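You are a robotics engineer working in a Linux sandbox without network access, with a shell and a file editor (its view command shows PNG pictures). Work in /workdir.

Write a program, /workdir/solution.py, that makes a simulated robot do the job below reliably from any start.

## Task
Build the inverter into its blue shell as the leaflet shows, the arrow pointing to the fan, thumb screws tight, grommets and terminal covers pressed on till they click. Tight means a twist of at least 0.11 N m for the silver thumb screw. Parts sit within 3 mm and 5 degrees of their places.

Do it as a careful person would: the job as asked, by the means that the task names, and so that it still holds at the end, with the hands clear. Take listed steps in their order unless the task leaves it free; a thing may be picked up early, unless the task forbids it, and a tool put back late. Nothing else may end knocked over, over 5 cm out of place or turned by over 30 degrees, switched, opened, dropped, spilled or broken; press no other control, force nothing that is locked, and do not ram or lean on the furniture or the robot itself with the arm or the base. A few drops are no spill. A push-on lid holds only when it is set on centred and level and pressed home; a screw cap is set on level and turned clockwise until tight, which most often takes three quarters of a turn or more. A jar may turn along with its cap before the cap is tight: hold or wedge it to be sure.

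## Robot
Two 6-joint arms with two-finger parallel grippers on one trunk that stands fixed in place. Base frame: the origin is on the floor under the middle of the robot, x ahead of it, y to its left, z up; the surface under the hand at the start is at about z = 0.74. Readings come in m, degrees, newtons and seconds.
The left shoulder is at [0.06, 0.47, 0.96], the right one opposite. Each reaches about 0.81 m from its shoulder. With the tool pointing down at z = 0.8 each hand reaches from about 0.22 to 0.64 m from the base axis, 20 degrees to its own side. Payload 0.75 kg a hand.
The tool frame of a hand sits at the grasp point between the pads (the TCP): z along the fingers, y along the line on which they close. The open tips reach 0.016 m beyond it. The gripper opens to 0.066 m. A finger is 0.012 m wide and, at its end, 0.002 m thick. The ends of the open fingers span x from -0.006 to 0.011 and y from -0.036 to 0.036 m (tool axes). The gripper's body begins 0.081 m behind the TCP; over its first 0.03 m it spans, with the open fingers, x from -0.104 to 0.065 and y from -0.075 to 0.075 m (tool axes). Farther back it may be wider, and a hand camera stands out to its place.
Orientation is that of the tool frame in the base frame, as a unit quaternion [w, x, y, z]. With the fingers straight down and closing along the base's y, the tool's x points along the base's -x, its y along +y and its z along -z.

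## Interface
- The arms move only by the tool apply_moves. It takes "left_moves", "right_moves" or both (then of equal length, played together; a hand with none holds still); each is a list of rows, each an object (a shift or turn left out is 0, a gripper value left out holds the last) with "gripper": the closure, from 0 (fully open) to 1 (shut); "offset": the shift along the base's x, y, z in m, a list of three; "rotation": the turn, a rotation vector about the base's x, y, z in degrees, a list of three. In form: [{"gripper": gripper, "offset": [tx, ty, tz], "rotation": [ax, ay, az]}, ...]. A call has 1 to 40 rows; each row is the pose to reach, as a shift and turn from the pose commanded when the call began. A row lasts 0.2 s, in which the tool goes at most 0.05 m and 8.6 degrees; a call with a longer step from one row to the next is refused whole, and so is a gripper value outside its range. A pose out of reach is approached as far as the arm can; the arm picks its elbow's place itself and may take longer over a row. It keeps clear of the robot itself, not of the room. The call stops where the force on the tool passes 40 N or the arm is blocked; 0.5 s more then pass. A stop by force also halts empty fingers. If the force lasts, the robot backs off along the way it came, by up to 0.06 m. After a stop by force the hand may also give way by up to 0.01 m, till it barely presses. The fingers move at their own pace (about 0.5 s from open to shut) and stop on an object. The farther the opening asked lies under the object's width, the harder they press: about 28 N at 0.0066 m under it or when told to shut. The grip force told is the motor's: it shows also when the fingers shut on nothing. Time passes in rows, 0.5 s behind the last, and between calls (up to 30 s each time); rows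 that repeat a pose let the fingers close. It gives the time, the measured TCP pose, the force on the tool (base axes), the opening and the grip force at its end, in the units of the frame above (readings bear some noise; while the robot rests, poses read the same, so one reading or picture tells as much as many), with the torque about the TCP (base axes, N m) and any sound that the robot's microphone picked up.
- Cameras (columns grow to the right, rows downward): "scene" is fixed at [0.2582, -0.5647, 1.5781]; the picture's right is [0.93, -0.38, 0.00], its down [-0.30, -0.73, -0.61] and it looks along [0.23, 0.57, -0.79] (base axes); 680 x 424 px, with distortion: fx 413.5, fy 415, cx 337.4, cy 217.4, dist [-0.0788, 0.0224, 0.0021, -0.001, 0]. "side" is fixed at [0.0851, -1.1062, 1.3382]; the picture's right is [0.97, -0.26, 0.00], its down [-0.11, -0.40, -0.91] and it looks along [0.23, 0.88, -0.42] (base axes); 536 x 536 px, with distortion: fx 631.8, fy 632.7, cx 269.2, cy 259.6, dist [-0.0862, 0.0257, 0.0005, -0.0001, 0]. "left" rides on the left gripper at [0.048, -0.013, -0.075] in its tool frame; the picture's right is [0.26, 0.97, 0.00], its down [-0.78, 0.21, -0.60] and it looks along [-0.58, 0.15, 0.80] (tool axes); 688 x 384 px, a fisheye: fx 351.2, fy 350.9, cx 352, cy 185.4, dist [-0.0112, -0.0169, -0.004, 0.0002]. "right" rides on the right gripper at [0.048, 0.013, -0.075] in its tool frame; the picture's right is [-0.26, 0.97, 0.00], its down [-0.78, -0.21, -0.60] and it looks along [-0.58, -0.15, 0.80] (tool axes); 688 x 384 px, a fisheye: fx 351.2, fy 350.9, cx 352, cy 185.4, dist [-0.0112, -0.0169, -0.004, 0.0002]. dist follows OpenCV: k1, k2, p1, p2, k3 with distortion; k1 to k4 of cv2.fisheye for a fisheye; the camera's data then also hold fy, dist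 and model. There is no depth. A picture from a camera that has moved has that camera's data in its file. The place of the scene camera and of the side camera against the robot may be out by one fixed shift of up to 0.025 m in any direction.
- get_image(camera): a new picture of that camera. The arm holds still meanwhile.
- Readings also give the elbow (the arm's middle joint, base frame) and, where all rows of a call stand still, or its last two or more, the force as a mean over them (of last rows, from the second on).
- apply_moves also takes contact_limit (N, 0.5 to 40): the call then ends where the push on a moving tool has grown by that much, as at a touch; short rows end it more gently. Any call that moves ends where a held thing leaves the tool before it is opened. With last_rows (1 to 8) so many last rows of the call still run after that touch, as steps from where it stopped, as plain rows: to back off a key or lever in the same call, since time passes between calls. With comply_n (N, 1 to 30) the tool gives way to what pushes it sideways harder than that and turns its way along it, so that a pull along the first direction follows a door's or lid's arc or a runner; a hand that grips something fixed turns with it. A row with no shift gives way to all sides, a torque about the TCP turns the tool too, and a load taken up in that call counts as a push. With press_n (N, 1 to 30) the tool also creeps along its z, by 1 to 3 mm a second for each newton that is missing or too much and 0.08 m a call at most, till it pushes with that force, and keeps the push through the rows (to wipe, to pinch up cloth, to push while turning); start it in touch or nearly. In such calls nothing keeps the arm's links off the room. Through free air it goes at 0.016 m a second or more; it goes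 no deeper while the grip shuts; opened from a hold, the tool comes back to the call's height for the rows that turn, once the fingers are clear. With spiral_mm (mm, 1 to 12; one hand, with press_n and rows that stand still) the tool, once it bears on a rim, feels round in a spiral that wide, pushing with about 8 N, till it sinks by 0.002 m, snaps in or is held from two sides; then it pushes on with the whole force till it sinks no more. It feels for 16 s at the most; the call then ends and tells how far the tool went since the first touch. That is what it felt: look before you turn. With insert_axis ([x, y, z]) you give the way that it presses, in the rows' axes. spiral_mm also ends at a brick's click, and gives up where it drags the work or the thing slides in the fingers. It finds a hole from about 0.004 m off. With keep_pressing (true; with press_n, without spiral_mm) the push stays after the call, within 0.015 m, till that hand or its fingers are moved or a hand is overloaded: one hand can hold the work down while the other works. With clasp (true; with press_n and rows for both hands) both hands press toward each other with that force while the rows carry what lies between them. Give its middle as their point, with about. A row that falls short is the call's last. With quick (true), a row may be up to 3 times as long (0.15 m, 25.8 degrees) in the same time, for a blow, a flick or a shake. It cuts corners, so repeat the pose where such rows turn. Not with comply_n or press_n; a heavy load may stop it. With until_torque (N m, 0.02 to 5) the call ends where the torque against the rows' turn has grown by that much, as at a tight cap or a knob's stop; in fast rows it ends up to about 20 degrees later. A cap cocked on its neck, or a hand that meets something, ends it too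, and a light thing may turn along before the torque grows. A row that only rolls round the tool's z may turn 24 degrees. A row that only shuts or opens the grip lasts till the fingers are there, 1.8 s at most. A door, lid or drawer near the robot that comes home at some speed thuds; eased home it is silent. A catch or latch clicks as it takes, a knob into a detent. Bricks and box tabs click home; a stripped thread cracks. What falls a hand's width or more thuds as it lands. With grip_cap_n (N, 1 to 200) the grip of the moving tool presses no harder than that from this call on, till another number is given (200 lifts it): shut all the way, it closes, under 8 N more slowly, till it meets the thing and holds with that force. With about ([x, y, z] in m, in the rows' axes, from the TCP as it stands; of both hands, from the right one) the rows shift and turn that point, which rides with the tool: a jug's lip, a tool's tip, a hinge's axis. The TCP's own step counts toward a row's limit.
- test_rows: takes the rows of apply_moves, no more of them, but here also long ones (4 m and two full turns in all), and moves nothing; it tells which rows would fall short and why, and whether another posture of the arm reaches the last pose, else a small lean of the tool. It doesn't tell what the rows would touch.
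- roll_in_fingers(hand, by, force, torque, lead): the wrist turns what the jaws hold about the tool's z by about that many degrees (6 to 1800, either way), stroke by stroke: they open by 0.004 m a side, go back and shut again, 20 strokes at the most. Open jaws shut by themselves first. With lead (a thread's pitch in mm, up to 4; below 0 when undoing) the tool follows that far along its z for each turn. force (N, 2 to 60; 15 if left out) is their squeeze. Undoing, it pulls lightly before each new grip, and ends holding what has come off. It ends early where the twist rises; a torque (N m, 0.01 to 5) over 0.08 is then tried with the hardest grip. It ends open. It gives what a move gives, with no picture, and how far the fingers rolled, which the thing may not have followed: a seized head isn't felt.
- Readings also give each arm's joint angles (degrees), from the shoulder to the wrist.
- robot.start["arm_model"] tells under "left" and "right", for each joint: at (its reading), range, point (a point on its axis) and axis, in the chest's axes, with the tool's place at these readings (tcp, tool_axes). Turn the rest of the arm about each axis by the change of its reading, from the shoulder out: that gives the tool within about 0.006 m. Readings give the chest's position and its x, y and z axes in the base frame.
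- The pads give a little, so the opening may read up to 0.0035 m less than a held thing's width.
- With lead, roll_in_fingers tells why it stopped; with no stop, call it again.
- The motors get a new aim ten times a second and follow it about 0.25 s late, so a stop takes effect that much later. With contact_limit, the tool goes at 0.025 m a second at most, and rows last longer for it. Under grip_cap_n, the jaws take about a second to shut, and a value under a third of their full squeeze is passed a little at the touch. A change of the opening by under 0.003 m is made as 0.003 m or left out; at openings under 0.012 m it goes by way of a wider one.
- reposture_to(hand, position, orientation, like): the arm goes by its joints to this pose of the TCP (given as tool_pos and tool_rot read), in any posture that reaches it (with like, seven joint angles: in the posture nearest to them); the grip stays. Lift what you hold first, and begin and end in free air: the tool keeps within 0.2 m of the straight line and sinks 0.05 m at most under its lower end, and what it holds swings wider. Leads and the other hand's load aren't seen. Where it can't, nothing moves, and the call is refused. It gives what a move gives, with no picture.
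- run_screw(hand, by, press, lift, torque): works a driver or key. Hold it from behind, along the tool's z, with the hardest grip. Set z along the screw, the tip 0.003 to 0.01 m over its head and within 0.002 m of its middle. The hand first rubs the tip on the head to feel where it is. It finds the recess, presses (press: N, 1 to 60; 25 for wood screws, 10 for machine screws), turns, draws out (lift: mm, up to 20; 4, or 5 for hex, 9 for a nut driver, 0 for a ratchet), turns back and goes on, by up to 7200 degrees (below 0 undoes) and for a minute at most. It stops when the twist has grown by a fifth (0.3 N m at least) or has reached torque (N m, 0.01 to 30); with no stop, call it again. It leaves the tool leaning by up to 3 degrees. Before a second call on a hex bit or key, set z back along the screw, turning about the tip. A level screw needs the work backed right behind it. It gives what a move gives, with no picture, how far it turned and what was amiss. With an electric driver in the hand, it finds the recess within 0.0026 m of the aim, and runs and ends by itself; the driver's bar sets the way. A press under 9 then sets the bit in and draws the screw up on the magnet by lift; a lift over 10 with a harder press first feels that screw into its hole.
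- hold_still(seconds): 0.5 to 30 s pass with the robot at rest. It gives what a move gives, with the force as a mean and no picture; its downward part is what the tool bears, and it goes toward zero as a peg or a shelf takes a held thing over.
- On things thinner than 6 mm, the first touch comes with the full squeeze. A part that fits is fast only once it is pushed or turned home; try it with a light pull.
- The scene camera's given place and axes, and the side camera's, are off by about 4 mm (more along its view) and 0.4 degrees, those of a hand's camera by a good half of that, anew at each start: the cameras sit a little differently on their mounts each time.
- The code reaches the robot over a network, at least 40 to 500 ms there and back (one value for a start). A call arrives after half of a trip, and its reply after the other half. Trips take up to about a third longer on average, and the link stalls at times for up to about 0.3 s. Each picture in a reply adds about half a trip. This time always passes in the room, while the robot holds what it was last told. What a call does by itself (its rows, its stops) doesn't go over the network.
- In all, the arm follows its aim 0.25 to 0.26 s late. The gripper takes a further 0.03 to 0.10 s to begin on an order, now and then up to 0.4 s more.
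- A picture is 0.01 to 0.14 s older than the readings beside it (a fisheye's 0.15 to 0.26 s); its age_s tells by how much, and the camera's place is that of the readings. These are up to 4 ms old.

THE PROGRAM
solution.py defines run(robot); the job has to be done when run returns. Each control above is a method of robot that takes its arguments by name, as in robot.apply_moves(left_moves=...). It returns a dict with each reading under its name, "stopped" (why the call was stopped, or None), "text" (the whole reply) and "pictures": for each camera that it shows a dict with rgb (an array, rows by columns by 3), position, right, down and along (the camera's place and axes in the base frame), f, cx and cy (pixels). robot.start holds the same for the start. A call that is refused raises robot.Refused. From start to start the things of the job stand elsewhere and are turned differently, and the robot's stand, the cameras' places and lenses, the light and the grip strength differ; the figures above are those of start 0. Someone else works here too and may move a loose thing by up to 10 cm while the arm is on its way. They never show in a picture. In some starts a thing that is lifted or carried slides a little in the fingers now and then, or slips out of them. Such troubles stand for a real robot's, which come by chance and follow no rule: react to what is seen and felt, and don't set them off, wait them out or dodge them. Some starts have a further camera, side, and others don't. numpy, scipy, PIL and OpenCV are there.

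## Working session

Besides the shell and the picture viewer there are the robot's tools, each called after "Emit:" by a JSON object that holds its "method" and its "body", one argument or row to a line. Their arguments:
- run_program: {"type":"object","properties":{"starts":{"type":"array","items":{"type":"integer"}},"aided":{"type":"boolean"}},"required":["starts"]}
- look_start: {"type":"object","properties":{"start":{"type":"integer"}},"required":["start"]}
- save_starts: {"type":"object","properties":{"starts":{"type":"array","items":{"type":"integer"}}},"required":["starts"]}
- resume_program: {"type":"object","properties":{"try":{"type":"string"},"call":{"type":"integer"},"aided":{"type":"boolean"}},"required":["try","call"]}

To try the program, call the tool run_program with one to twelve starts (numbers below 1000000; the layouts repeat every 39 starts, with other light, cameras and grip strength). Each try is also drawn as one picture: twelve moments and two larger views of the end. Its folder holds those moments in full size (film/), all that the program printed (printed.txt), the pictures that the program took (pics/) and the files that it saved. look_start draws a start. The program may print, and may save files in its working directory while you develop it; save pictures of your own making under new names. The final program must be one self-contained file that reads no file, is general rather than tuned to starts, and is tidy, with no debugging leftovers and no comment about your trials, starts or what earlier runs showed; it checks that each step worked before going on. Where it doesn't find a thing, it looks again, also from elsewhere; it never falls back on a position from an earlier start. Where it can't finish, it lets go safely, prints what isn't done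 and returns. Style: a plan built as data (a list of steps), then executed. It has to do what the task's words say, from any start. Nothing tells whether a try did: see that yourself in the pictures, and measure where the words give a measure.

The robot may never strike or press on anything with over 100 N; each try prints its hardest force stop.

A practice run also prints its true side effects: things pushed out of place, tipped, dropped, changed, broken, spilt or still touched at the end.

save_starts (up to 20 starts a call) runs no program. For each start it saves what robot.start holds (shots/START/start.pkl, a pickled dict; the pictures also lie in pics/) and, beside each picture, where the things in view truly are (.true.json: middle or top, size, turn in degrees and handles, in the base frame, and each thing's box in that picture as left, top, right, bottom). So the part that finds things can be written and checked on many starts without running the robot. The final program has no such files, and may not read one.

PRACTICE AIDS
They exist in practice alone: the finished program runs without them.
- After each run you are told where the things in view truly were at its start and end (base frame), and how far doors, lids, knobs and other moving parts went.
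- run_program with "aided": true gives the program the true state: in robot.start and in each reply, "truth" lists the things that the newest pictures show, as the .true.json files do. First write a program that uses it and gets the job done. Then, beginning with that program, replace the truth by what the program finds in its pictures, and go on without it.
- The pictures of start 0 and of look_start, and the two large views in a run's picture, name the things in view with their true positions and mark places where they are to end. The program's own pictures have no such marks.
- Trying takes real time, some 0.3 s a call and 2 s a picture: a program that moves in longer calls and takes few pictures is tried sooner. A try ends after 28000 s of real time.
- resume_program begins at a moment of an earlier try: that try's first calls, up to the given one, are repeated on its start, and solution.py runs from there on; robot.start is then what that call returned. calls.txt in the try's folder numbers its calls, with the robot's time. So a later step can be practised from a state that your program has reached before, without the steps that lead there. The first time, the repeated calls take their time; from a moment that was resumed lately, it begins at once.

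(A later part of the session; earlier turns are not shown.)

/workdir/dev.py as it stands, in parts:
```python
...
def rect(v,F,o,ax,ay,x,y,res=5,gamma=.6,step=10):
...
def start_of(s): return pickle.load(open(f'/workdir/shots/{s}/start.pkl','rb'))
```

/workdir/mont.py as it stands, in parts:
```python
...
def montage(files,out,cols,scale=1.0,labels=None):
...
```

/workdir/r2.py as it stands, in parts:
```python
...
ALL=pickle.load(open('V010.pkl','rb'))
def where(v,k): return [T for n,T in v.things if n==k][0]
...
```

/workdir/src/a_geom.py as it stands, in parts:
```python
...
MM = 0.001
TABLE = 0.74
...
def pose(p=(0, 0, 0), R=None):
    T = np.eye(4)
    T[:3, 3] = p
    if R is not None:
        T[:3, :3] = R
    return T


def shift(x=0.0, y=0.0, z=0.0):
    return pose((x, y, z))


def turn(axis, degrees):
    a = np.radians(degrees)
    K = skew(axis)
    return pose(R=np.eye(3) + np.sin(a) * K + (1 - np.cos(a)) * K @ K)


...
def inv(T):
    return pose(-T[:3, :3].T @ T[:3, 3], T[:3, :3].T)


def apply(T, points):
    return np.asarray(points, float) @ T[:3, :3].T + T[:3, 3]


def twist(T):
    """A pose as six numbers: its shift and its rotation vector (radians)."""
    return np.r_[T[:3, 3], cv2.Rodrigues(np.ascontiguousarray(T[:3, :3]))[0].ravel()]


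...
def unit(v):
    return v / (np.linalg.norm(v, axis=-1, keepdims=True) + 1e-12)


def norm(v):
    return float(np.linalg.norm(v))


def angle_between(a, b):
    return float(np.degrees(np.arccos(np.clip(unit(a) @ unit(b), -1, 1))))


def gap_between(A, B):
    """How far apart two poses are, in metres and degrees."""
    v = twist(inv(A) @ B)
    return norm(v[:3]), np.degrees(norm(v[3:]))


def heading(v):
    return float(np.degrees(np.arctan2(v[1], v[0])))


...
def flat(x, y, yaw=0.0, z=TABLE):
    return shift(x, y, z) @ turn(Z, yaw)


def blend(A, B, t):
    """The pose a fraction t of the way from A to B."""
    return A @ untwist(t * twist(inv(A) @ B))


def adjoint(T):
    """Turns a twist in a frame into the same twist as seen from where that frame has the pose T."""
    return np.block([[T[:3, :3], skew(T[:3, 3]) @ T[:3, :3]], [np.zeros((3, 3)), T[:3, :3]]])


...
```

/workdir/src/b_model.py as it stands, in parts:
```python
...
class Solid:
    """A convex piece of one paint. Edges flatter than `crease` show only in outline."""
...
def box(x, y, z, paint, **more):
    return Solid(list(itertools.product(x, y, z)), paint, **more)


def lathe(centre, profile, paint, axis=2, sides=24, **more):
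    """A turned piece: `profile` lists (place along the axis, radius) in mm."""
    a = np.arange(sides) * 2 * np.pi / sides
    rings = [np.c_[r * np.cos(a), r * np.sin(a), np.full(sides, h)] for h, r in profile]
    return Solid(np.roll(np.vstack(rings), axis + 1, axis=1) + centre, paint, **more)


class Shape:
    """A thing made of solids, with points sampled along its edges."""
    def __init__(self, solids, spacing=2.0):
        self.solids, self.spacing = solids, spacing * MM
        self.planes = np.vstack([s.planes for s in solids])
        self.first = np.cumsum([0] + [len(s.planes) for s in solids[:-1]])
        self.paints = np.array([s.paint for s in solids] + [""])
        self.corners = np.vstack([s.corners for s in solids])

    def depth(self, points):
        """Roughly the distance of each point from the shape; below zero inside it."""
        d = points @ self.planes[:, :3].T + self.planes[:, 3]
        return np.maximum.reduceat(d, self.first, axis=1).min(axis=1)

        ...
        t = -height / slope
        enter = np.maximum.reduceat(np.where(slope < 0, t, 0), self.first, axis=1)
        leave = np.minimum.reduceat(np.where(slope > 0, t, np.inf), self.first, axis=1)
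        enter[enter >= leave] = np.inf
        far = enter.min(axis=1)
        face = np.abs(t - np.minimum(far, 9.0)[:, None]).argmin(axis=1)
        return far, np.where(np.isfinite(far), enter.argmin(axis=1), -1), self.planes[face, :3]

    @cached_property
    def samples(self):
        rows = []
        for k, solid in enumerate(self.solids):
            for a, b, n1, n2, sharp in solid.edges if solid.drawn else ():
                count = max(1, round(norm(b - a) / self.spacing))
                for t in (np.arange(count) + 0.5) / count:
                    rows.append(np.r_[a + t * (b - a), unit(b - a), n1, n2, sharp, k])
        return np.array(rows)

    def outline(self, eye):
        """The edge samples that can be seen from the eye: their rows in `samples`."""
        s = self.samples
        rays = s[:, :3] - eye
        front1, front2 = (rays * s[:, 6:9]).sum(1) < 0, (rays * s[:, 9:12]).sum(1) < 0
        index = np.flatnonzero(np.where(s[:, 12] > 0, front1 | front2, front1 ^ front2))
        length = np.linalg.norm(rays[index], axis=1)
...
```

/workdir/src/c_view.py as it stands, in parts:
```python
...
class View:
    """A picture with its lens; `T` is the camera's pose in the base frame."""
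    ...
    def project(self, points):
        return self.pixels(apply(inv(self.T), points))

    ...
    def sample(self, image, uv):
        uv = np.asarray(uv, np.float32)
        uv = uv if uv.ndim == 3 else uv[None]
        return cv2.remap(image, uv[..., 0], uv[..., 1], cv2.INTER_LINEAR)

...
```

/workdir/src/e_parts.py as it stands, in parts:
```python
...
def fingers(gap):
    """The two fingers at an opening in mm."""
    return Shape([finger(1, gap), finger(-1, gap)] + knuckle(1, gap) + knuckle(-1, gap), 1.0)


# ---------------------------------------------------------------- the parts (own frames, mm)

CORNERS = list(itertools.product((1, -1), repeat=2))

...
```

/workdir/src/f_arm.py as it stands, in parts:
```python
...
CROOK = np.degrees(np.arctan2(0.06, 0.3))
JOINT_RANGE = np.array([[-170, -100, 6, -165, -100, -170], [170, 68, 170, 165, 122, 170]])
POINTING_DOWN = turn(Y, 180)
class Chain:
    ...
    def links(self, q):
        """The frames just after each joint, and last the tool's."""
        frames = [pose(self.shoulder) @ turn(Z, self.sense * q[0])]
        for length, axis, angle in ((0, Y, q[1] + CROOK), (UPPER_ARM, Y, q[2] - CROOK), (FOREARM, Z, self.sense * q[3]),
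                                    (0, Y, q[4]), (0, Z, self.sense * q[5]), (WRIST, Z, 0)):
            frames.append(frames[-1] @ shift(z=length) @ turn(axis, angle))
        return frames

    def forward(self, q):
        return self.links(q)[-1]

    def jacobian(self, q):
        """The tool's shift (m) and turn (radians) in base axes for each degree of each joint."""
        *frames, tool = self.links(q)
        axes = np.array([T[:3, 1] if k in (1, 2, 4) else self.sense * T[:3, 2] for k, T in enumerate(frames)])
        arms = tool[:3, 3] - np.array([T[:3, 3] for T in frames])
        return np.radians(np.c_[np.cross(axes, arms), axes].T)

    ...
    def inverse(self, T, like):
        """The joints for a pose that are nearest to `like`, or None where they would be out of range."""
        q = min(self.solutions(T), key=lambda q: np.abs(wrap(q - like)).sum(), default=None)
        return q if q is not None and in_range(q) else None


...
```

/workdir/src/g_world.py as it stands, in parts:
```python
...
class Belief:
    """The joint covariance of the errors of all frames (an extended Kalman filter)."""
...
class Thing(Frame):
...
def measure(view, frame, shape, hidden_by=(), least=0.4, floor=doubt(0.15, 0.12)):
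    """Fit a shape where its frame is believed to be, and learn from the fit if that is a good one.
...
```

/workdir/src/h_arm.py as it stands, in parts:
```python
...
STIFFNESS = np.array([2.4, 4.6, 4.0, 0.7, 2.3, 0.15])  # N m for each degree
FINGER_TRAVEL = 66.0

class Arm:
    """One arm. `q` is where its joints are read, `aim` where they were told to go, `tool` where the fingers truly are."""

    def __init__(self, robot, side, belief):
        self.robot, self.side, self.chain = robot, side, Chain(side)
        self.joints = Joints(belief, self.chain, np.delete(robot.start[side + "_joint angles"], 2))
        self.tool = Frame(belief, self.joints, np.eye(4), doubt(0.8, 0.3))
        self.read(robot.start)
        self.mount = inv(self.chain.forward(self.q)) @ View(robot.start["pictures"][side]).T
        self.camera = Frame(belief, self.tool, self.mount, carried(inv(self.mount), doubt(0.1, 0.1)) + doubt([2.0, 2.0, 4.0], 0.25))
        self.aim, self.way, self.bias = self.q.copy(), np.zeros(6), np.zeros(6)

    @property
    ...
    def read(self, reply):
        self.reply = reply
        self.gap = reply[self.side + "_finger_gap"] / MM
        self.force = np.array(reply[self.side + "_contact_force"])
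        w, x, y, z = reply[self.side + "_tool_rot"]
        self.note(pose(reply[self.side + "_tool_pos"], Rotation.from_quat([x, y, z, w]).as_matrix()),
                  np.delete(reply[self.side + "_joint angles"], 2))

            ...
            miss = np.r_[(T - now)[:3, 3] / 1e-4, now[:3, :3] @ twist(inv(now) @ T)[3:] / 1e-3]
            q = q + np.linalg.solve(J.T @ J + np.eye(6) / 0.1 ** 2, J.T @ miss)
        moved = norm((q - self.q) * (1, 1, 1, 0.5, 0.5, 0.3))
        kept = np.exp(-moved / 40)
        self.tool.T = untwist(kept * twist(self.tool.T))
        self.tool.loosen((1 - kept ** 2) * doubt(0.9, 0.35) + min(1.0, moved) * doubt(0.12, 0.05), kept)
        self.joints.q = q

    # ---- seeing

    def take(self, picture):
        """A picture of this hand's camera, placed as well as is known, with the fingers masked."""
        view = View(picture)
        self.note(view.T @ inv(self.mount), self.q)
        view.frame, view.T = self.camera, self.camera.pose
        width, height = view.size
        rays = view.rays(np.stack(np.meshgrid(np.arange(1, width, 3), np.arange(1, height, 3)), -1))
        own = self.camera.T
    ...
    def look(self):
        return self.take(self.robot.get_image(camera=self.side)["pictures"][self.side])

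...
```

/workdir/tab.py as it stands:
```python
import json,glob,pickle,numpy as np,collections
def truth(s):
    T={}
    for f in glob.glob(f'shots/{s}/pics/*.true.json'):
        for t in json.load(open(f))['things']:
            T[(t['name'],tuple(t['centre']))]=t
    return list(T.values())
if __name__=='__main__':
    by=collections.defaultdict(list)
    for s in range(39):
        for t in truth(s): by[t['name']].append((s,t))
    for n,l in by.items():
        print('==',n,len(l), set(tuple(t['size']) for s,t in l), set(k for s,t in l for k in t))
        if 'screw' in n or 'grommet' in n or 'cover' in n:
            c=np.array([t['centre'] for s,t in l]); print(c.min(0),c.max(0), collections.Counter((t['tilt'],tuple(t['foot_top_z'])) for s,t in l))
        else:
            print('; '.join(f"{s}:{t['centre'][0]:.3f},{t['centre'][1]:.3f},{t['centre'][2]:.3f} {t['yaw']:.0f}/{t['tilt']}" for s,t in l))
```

View /workdir/v/a.png

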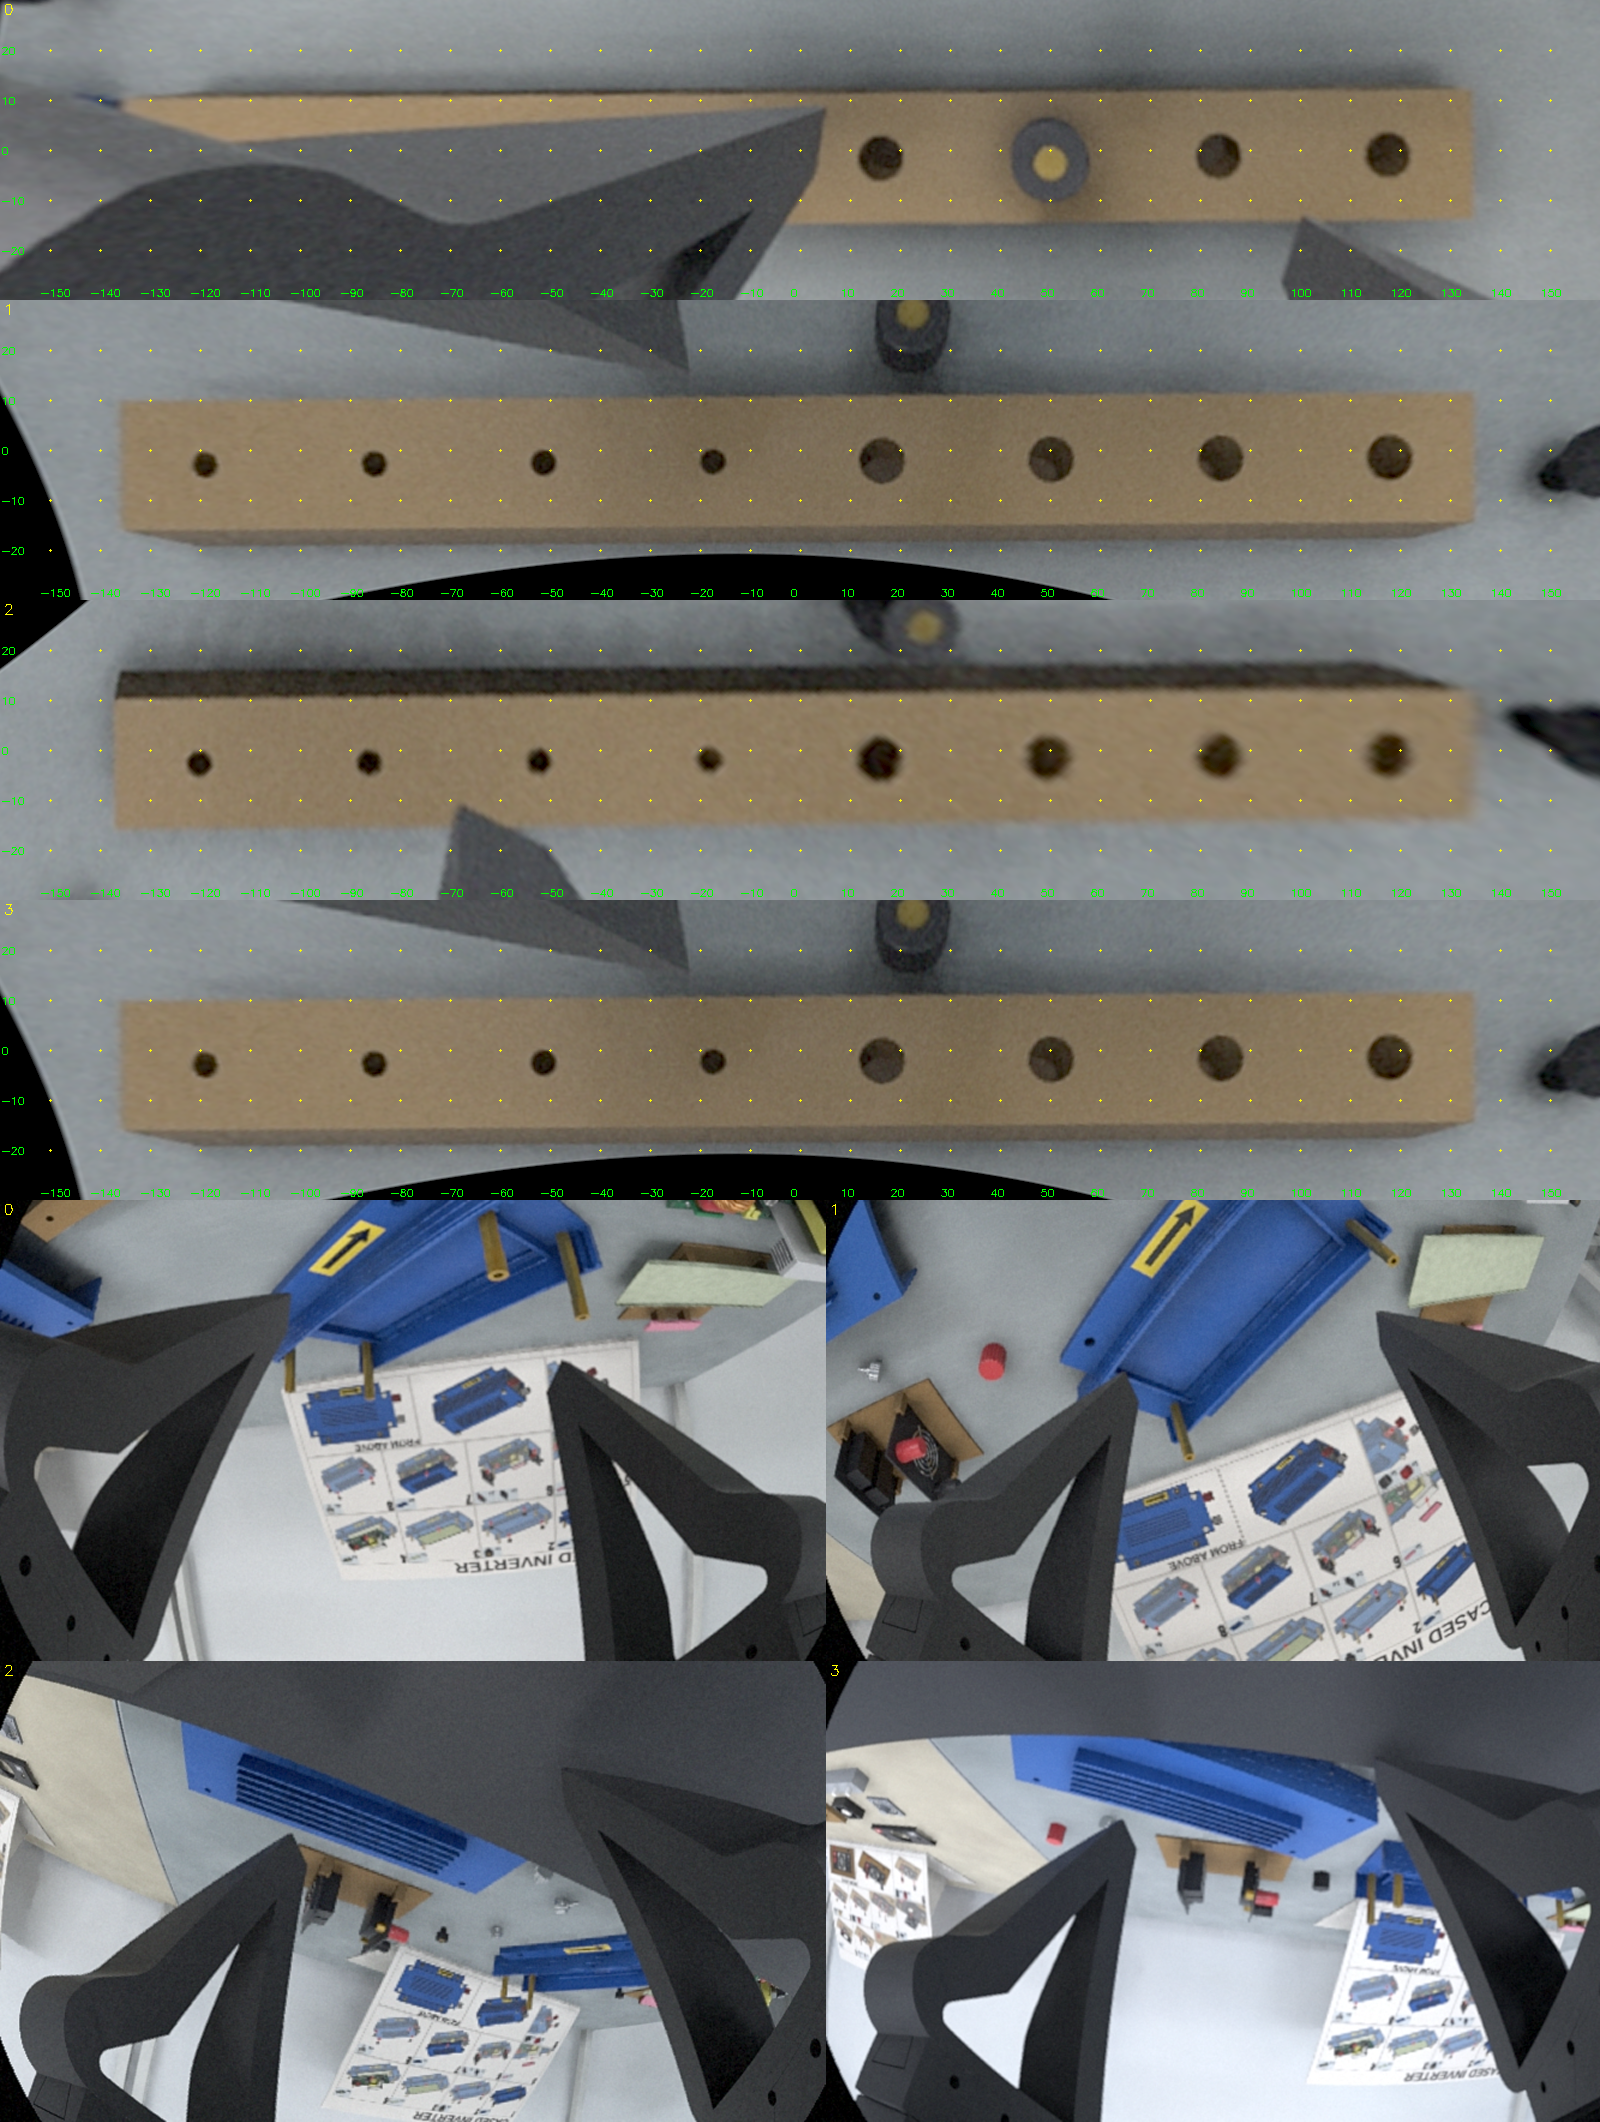

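```bash
cd /workdir && cat > r4.py <<'E'
from r2 import *
# deck edge: scan along x at y const for dark->other transitions, for two trial heights
res=[]
for v in ALL:
    c=v.T[:3,3]
    if v.run!='010_start8' and v.run!='010_start15': continue
    if c[0]>.2: continue
    out=[]
    for y in c[1]+np.array([-.05,0,.05]):
        xs=np.arange(.05,.6,.001); P=np.c_[xs,0*xs+y,0*xs+.80]; uv=v.project(P); ok=((uv>2)&(uv<v.size-3)).all(1)&(apply(inv(v.T),P)[:,2]>.02)&(v.sample(v.clear,uv)[0]>0)
        col=v.sample(v.rgb,uv)[0].astype(float); dark=(col.max(1)<105)&(np.ptp(col,axis=1)<22)
        for i in range(12,len(xs)-6):
            if (dark[i-12:i]&ok[i-12:i]).all() and ok[i:i+6].all() and not dark[i:i+6].any(): out.append(xs[i]); break
    if out: print(v.run,c.round(3),out); res.append((c[0],c[2],np.median(out)))
R=np.array(res); A=np.c_[R[:,1]-.8,R[:,2]-R[:,0]]; b=(R[:,1]-.8)*R[:,2]+(R[:,2]-R[:,0])*.8
print(np.linalg.lstsq(A,b,rcond=None)[0]*1000)
# leaflet overlay in scene cams
from tab import truth
ims=[]
for s in (5,16,24,30):
    st=start_of(s); v=View(st['pictures']['scene']); L=[t for t in truth(s) if 'liner' in t['name']][0]['centre']; print(s,L[0]-.475,L[1]-.295)
    ims.append(rect(v,flat(L[0]-.475+.4,L[1]-.295,0),(0,0,0),-Y,X,(-390,390),(-250,390),1.1,.8,50))
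montage(ims,'v/a.png',2)
E
python r4.py
```

```text
010_start8 [0.19 0.29 0.94] [np.float64(0.3800000000000003), np.float64(0.2970000000000002), np.float64(0.3810000000000003)]
010_start8 [ 0.17 -0.35  0.92] [np.float64(0.21700000000000014)]
010_start8 [ 0.12 -0.3   0.96] [np.float64(0.20600000000000013), np.float64(0.20600000000000013)]
010_start8 [ 0.09 -0.22  0.9 ] [np.float64(0.22700000000000015), np.float64(0.22800000000000015), np.float64(0.3710000000000003)]
010_start15 [0.18 0.31 0.92] [np.float64(0.24200000000000016)]
010_start15 [0.18 0.3  0.97] [np.float64(0.2710000000000002), np.float64(0.25000000000000017)]
010_start15 [0.18 0.24 0.97] [np.float64(0.2720000000000002), np.float64(0.25000000000000017)]
010_start15 [0.15 0.18 0.93] [np.float64(0.32700000000000023), np.float64(0.21400000000000013)]
010_start15 [0.16 0.2  0.9 ] [np.float64(0.2720000000000002)]
010_start15 [0.14 0.17 0.91] [np.float64(0.3170000000000002)]
010_start15 [0.19 0.1  0.88] [np.float64(0.3160000000000002)]
010_start15 [ 0.07 -0.36  0.92] [np.float64(0.22500000000000014), np.float64(0.22500000000000014), np.float64(0.22500000000000014)]
010_start15 [ 0.13 -0.25  0.94] [np.float64(0.21200000000000013), np.float64(0.21000000000000013)]
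010_start15 [ 0.18 -0.    0.92] [np.float64(0.22900000000000015)]
010_start15 [ 0.17 -0.01  0.91] [np.float64(0.22300000000000014), np.float64(0.22300000000000014)]
010_start15 [ 0.17 -0.15  0.92] [np.float64(0.2820000000000002), np.float64(0.22700000000000015), np.float64(0.22600000000000015)]
[202.32 866.34]
5 0.0 0.0
16 -0.04999999999999999 -0.04999999999999999
24 -0.04999999999999999 0.04999999999999999
30 0.0 -0.09999999999999998
```

View /workdir/v/a.png

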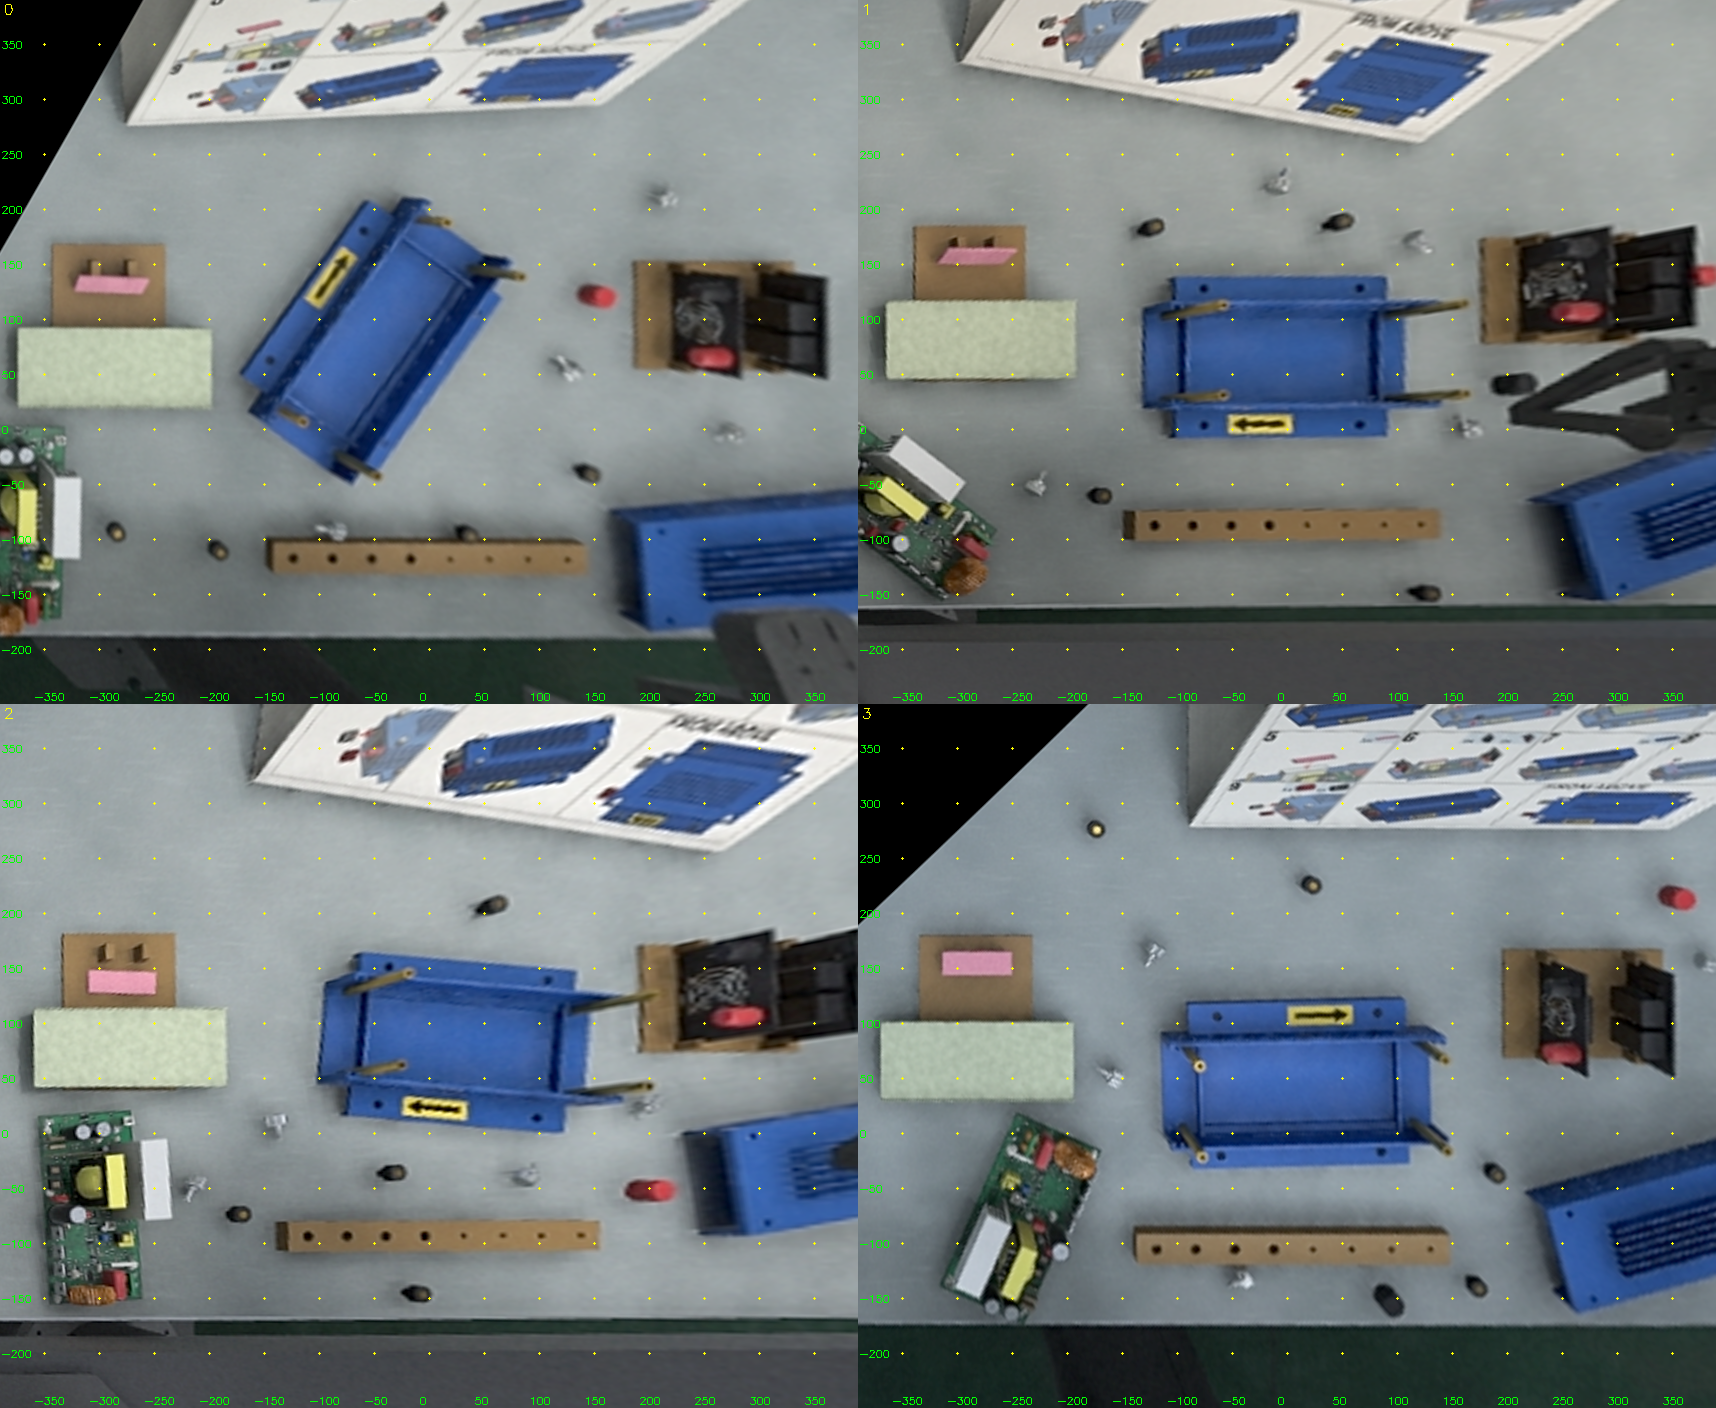

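```bash
cd /workdir
python - <<'E'
p='/workdir/src/b_model.py'; s=open(p).read()
s=s.replace('''        self.corners = np.vstack([s.corners for s in solids])
''','''        self.corners = np.vstack([s.corners for s in solids])
        self.low, self.high = self.corners.min(axis=0), self.corners.max(axis=0)
        self.middle, self.radius = (self.low + self.high) / 2, norm(self.high - self.low) / 2
''')
s=s.replace('''    @cached_property
    def samples(self):''','''    @cached_property
    def probes(self):
        """Points along all edges, for telling how near the shape comes to another."""
        step = min(3 * self.spacing, self.radius / 2)
        points = np.vstack([np.linspace(a, b, int(norm(b - a) / step) + 2) for s in self.solids for a, b, *_ in s.edges])
        return points[np.unique((points / (step / 3)).round(), axis=0, return_index=True)[1]]

    @cached_property
    def samples(self):''')
s+='''

def separation(a, at_a, b, at_b, far):
    """Roughly the distance between two shapes at two poses, told up to `far`."""
    nearest = far
    if norm(apply(at_a, a.middle) - apply(at_b, b.middle)) < a.radius + b.radius + far:
        for one, other, T in ((a, b, inv(at_b) @ at_a), (b, a, inv(at_a) @ at_b)):
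            P = apply(T, one.probes)
            P = P[((P > other.low - far) & (P < other.high + far)).all(axis=1)]
            if len(P):
                nearest = min(nearest, other.depth(P).min())
    return nearest
'''
open(p,'w').write(s)
p='/workdir/src/e_parts.py'; s=open(p).read()
s=s.replace('''

# ---------------------------------------------------------------- the parts''','''

HAND_BODY = Shape([box((-35, 35), (-80, 80), (-115, -76), "black"), box((25, 70), (-30, 30), (-105, -65), "black"),
                   box((-110, -30), (-30, 30), (-145, -88), "black"), box((-48, 48), (-45, 45), (-245, -115), "black")], 5.0)
DECK = Shape([box((-100, 200), (-700, 700), (780, 842), "black")], 10.0)


# ---------------------------------------------------------------- the parts''')
s+='''

# ---------------------------------------------------------------- what else is on the bench

def strip():
    """The wooden strip along x, with four small holes and four large ones."""
    return Shape([box((-136, 136), (-13, 13), (0, 14), "wood")]
                 + [lathe((x, 0, 0), [(14, r), (14.1, r)], "any", sides=12) for x, r in STRIP_HOLES], 3.0)


STRIP_HOLES = [(x, 4.5 if x > 0 else 2.5) for x in range(-119, 120, 34)]


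def rack():
    """The rack in which the two ends stand, along x, at y = 37.5 and -37.5."""
    return Shape([box((-48, 48), (-67, 67), (0, 3), "wood")]
                 + [box((a * 40.5, a * 46), (b * 32.5, b * 42.5), (3, 16), "wood") for a, b in CORNERS], 3.0)


def stand():
    """The stand of the liner (at y = -35) and the pad (at y = 50)."""
    return Shape([box((-50, 50), (-70, 70), (0, 3), "wood"), box((-44, 44), (-55, -15), (3, 15), "wood", drawn=False)]
                 + [box((a * 12, a * 20), (44, 56), (3, 16), "wood") for a in (1, -1)], 3.0)


def leaflet():
    """Origin in the middle of its foot; it leans back towards +x."""
    return Shape([Solid([(x + t, y, z) for x, z in ((0, 0), (150, 260)) for t in (0, 3) for y in (-215, 215)], "white"),
                  Solid([(x, y, z) for x, z in ((5, 0), (150, 250), (170, 0)) for y in (-200, 200)], "any", drawn=False)], 6.0)
'''
open(p,'w').write(s)
p='/workdir/src/f_arm.py'; s=open(p).read()
s+='''

def lag(chain, q):
    """By how many degrees weight leaves each joint off its aim, and by how many friction holds it back."""
    _, shoulder, elbow, wrist, _, _, tool = (np.hypot(*(T[:2, 3] - chain.shoulder[:2])) for T in chain.links(q))
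    upper, fore, hand = elbow - shoulder, wrist - elbow, tool - wrist
    return (np.array([0, 0.27 + 3.15 * upper + 2.25 * fore + 0.6 * hand, 1.3 * fore - 0.1, 0, 0, 0]),
            np.array([0.19, 0.6 + 1.7 * upper + 0.95 * fore + 0.6 * hand, 0.38 + 0.35 * fore, 0.29, 0.32, 0.27]))
'''
s=s.replace("JOINT_RANGE = np.array([[-170, -100, 6, -165, -100, -170], [170, 68, 170, 165, 122, 170]])","JOINT_RANGE = np.array([[-60, -90, 14, -150, 8, -163], [120, 66, 165, 150, 118, 163]])")
open(p,'w').write(s)
p='/workdir/src/h_arm.py'; s=open(p).read()
s=s.replace('''        self.aim, self.way, self.bias = self.q.copy(), np.zeros(6), np.zeros(6)
''','''        self.aim, self.bias, self.aim_known = self.q.copy(), np.zeros(6), False
        self.load = None
''')
s=s.replace('''    # ---- seeing
''','''    def joints_for(self, T, like=None):
        """The readings at which the fingers truly have the pose T, or None."""
        q = self.chain.inverse(T @ inv(self.tool.T), (self.q if like is None else like) + self.joints.offset)
        return None if q is None else q - self.joints.offset

    def pose_at(self, q):
        return self.chain.forward(q + self.joints.offset) @ self.tool.T

    # ---- moving

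    def strain(self):
        """How much of each joint's friction is taken up now, from -1 to 1."""
        sag, friction = lag(self.chain, self.q)
        return np.clip((self.aim + sag + self.bias - self.q) / friction, -1, 1)

    def aims_for(self, path):
        """The aims that take the joints along a path against weight and friction."""
        aims, q, strain = [], self.q, self.strain()
        for goal in path:
            strain, q = np.clip(strain + (goal - q) / 0.12, -1, 1), goal
            sag, friction = lag(self.chain, goal)
            aims.append(goal - sag - self.bias + friction * strain)
        return aims

    def rows_for(self, aims):
        first, rows = self.chain.forward(self.aim), []
        for T in map(self.chain.forward, aims):
            rows.append({"offset": (T - first)[:3, 3].tolist(), "rotation": np.degrees(twist(T @ inv(first))[3:]).tolist()})
        return rows

    def play(self, aims, gap=None, **options):
        """Send joint aims as rows, splitting those that are too long. Returns why the call was stopped, if it was."""
        steps = []
        for a, b in zip([self.aim] + list(aims), aims):
            metres, degrees = gap_between(self.chain.forward(a), self.chain.forward(b))
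            steps += list(np.linspace(a, b, 2 + int(max(metres / 0.046, degrees / 8.0)))[1:])
        while steps:
            now, steps = steps[:40], steps[40:]
            rows = self.rows_for(now)
            if gap is not None:
                rows = [dict(row, gripper=float(np.clip(1 - gap / FINGER_TRAVEL, 0, 1))) for row in rows]
            self.read(self.robot.apply_moves(**{self.side + "_moves": rows}, **options))
            self.aim = np.array(now[-1])
            if self.reply["stopped"]:
                self.lose_aim()
                return self.reply["stopped"]
        return None

    def lose_aim(self):
        self.aim, self.aim_known = self.q - lag(self.chain, self.q)[0] - self.bias, False

    def steer(self, path, gap=None, free=True):
        """Take the joints along a path. In free air, what they fall short by is allowed for from then on."""
        start = self.q
        stopped = self.play(self.aims_for(list(path) + [path[-1]]), gap)
        if free and not stopped:
            late = path[-1] - ([start] + list(path))[len(path) // 2]
            sure = (np.abs(late) > 0.3) & (late * (path[-1] - start) > 0)
            miss = self.q - path[-1]
            self.bias += np.where(sure, np.where(np.abs(miss) > 0.4, 0.8, 0.35) * miss, 0)
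        return stopped

    def line(self, goal, pace=0.025):
        """Joints along the straight line to a pose, slowing towards its end. None where the line leaves the reach."""
        start = self.tool.pose
        metres, degrees = gap_between(start, goal)
        whole = left = max(metres, degrees * 4 * MM, 0.1 * MM)
        path = [self.q]
        while left > 0 and path[-1] is not None:
            left = max(0.0, left - np.clip(0.45 * left, 0.8 * MM, pace))
            path.append(self.joints_for(blend(start, goal, 1 - left / whole), path[-1]))
        return None if path[-1] is None else path[1:]

    def glide(self, goal, gap=None, pace=0.025, free=True):
        path = self.line(goal, pace)
        if path is None:
            raise Trouble("a move is out of the %s arm's reach" % self.side)
        return self.steer(path, gap, free)

    def nudge(self, goal, point, slack=(0.25, 0.25, 0.4), lean=0.7):
        """Bring a point of the tool (tool axes) nearer to its goal, moving as few joints as will do.

        `slack` is the miss (mm, base axes) and `lean` the turn (degrees) that count alike. Returns False if none moved.
        """
        now = self.tool.pose
        J = adjoint(shift(*-(now[:3, :3] @ point))) @ self.chain.jacobian(self.q + self.joints.offset)
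        scale = np.r_[np.array(slack) * MM, np.radians(np.ones(3) * lean)]
        J, miss = J / scale[:, None], np.r_[apply(goal, point) - apply(now, point), twist(goal @ inv(now))[3:]] / scale
        best, strain = (miss @ miss - 1, np.zeros(6)), self.strain()
        for moving in itertools.product((0, 1), repeat=6):
            A = J * moving
            step = np.linalg.solve(A.T @ A + np.eye(6), A.T @ miss)
            jitter = np.where(step * strain > 0.6 * np.abs(step), 0.06, 0.12)
            cost = norm(miss - A @ step) ** 2 + step @ step + ((A * jitter) ** 2).sum()
            best = min(best, (cost, step), key=lambda pair: pair[0])
        step = best[1]
        if step.any():
            strain = np.where(step != 0, np.sign(step), strain)
            sag, friction = lag(self.chain, self.q)
            taken = np.where(step != 0, self.q - sag - self.bias + friction * strain, self.aim)
            count = int(np.clip(np.abs(step).max() / 0.1, 2, 6))
            self.play([taken + step * t for t in np.linspace(0, 1, count + 1)])
        return bool(step.any())

    def swing_to(self, q):
        """Go to joints through free air by an absolute order, after which the aim is known."""
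        sag, friction = lag(self.chain, q)
        aim = q - sag - self.bias + friction * np.clip((q - self.q) / 0.5, -1, 1)
        T = self.chain.forward(aim)
        x, y, z, w = Rotation.from_matrix(T[:3, :3]).as_quat()
        self.read(self.robot.reposture_to(hand=self.side, position=T[:3, 3].tolist(), orientation=[w, x, y, z],
                                          like=np.insert(aim, 2, 0).tolist()))
        self.aim, self.aim_known = aim, True

    def grip(self, gap, **options):
        """Open or shut the fingers to a gap in mm."""
        self.play([self.aim] * 2, gap, **options)

    def yielding(self, force, point):
        """By how many degrees the aims must lead the joints for a force (base axes) at a point of the tool (tool axes)."""
        J = np.degrees(self.chain.jacobian(self.q + self.joints.offset))
        return J.T @ np.r_[force, np.cross(self.tool.pose[:3, :3] @ point, force)] / STIFFNESS

    # ---- seeing
''')
s=s.replace('''class Arm:''','''class Trouble(Exception):
    """Something went otherwise than planned."""


class Arm:''')
open(p,'w').write(s)
E
cat > src/i_cell.py <<'E'


# ---------------------------------------------------------------- the robot at its bench

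PINCH = np.array([4, 0, 16]) * MM  # the middle of the fingertips' ends, in the tool frame
EASY = np.array([30, 10, 80, 0, 80, 0])


def pointing(arm, p, tilt=0.0, roll=0.0):
    """A tool pose at p, pointing down and leaning away from the arm's shoulder."""
    return pose(p) @ turn(Z, heading(np.array(p) - arm.chain.shoulder)) @ turn(Y, -tilt) @ POINTING_DOWN @ turn(Z, roll)


class Cell:
    """The arms, the things, and the ways of the hands between them."""

    def __init__(self, robot):
        self.robot, self.belief, self.things = robot, Belief(), []
        self.arms = [Arm(robot, side, self.belief) for side in ("left", "right")]

    def add(self, name, shape):
        self.things.append(Thing(self.belief, name, shape))
        return self.things[-1]

    def observe(self, arm):
        """Take a picture and measure all things near the hand in it. Returns it with the fits that were believed."""
        view = arm.look()
        eye = view.T[:3, 3]
        near = [t for t in self.things if norm(apply(t.pose, t.shape.middle) - eye) < 0.3 + t.shape.radius]
        view.fits, view.missed = {}, {}
        for thing in sorted(near, key=lambda t: (t is not arm.load, -t.shape.radius)):
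            middle = apply(thing.pose, thing.shape.middle)
            if angle_between(middle - eye, view.T[:3, 2]) < 60 + np.degrees(thing.shape.radius / norm(middle - eye)):
                fit, believed = measure(view, thing, thing.shape, self.screening(thing, eye))
                (view.fits if believed else view.missed)[thing] = fit
        return view

    def screening(self, thing, eye):
        """The things that may stand between the eye and this one."""
        ray = apply(thing.pose, thing.shape.middle) - eye
        screens = []
        for other in self.things:
            to = apply(other.pose, other.shape.middle) - eye
            if other is not thing and norm(to - ray * np.clip(to @ ray / (ray @ ray), 0, 1)) < other.shape.radius + thing.shape.radius:
                screens.append((other.shape, other.pose))
        return screens

    def scenery(self, without=()):
        """The shapes and poses of all that a hand may run into."""
        return [(t.shape, t.pose) for t in self.things if t not in without] + [(DECK, np.eye(4))]

    def route(self, arm, goal, gap):
        """Joints by which the hand and its load get to a goal through free air."""
        scenery = self.scenery([arm.load])
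        load = [(arm.load.shape, arm.load.T)] if arm.load else []
        pieces = hand(max(gap, arm.gap)) + load

        def room_at(q):
            return room(pieces, arm.pose_at(q), scenery, 0.02)

        def raised(q, height):
            T = arm.pose_at(q)
            inward = unit((arm.chain.shoulder - T[:3, 3]) * (1, 1, 0))
            tries = (arm.joints_for(pose(height * (Z + k * inward)) @ T, q) for k in (0, 0.4, 0.8, -0.6))
            return next((r for r in tries if r is not None and room_at(r) > min(0.012, room_at(q))), q)

        start, best = arm.q, (-1.0, None)
        ends = room_at(start), room_at(goal)
        tops = [arm.pose_at(q)[2, 3] for q in (start, goal)]
        for level, via in [(z, []) for z in (0, 0.83, 0.86, 0.89, 0.93, 0.98)] + [(z, [EASY]) for z in (0.9, 1.0)]:
            stops = [raised(q, level - z) if level > z + 0.01 else q for q, z in zip((start, goal), tops)]
            path = spaced(arm, [start, stops[0]] + [np.r_[(start + goal)[0] / 2, q[1:3] - 15, q[3:5], (start + goal)[5] / 2] for q in via]
                          + [stops[1], goal])
            worst = 1.0
            for k, q in enumerate(path[:-1]):
                need = min(0.015, ends[0] + 0.002 * k, ends[1] + 0.002 * (len(path) - 2 - k)) - MM
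                worst = min(worst, room_at(q) - need)
                if worst < best[0]:
                    break
            if worst >= 0:
                return path
            best = max(best, (worst, path), key=lambda pair: pair[0])
        if best[0] < -0.008:
            raise Trouble("the %s hand has no free way" % arm.side)
        return best[1]

    def travel(self, arm, goal, gap=None):
        """Take a hand to joints, round all that is known to be in the way."""
        for other in self.arms:
            if other is not arm and other.load is None:
                self.park(other)
        if not arm.aim_known:
            arm.swing_to(arm.q)
        stopped = arm.steer(self.route(arm, goal, gap or arm.gap), gap)
        if stopped:
            raise Trouble("the %s hand was stopped on its way: %s" % (arm.side, stopped))

    def park(self, arm):
        home = arm.joints_for(pointing(arm, (0.33, -0.43 * arm.chain.sense, 0.98)), EASY)
        if np.abs(arm.q - home)[:5].max() > 5:
            if not arm.aim_known:
                arm.swing_to(arm.q)
            arm.steer(self.route(arm, np.r_[home[:5], arm.q[5] / 2], arm.gap))


def hand(gap):
    return [(fingers(round(gap)), np.eye(4)), (HAND_BODY, np.eye(4))]


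def room(pieces, T, scenery, far=0.01):
    """How far the pieces (shapes and their poses in a frame at T) keep from the scenery and the bench top, up to `far`."""
    for shape, own in pieces:
        at = T @ own
        far = min(far, apply(at, shape.corners)[:, 2].min() - TABLE)
        for other, there in scenery:
            if far < -0.01:
                return far
            far = min(far, separation(shape, at, other, there, max(far, 0.0)))
    return far


def spaced(arm, stops):
    """Joints in steps of one row along straight runs between the stops, easing off at both ends."""
    stops = np.array(stops)
    fine = np.vstack([np.linspace(a, b, 8, endpoint=False) for a, b in zip(stops, stops[1:])] + [stops[-1]])
    poses = [arm.chain.forward(q) for q in fine]
    rows = np.cumsum([0] + [max(np.divide(gap_between(a, b), (0.035, 7.0))) + 1e-6 for a, b in zip(poses, poses[1:])])
    marks = np.r_[np.linspace(0, rows[-1], int(rows[-1]) + 2)[1:]]
    last = marks[-1] - (marks[-2] if len(marks) > 1 else 0)
    marks = np.r_[marks[0] / 3, marks[:-1], marks[-1] - last * np.array([0.45, 0.15, 0])]
    return list(np.array([np.interp(marks, rows, column) for column in fine.T]).T)
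E
python -c "
from dev import *
for f in (lower_shell,upper_shell,circuit_board,fan_end,grommet,screw,strip,leaflet): s=f(); print(f.__name__,len(s.probes),len(s.planes),len(s.samples))
print(len(fingers(20).probes),len(fingers(20).planes),len(HAND_BODY.probes))"
```

```text
lower_shell 1926 276 6192
upper_shell 898 110 3788
circuit_board 894 188 1622
fan_end 516 114 1404
grommet 160 58 504
screw 252 54 768
strip 207 118 708
leaflet 246 11 492
1058 76 260
```

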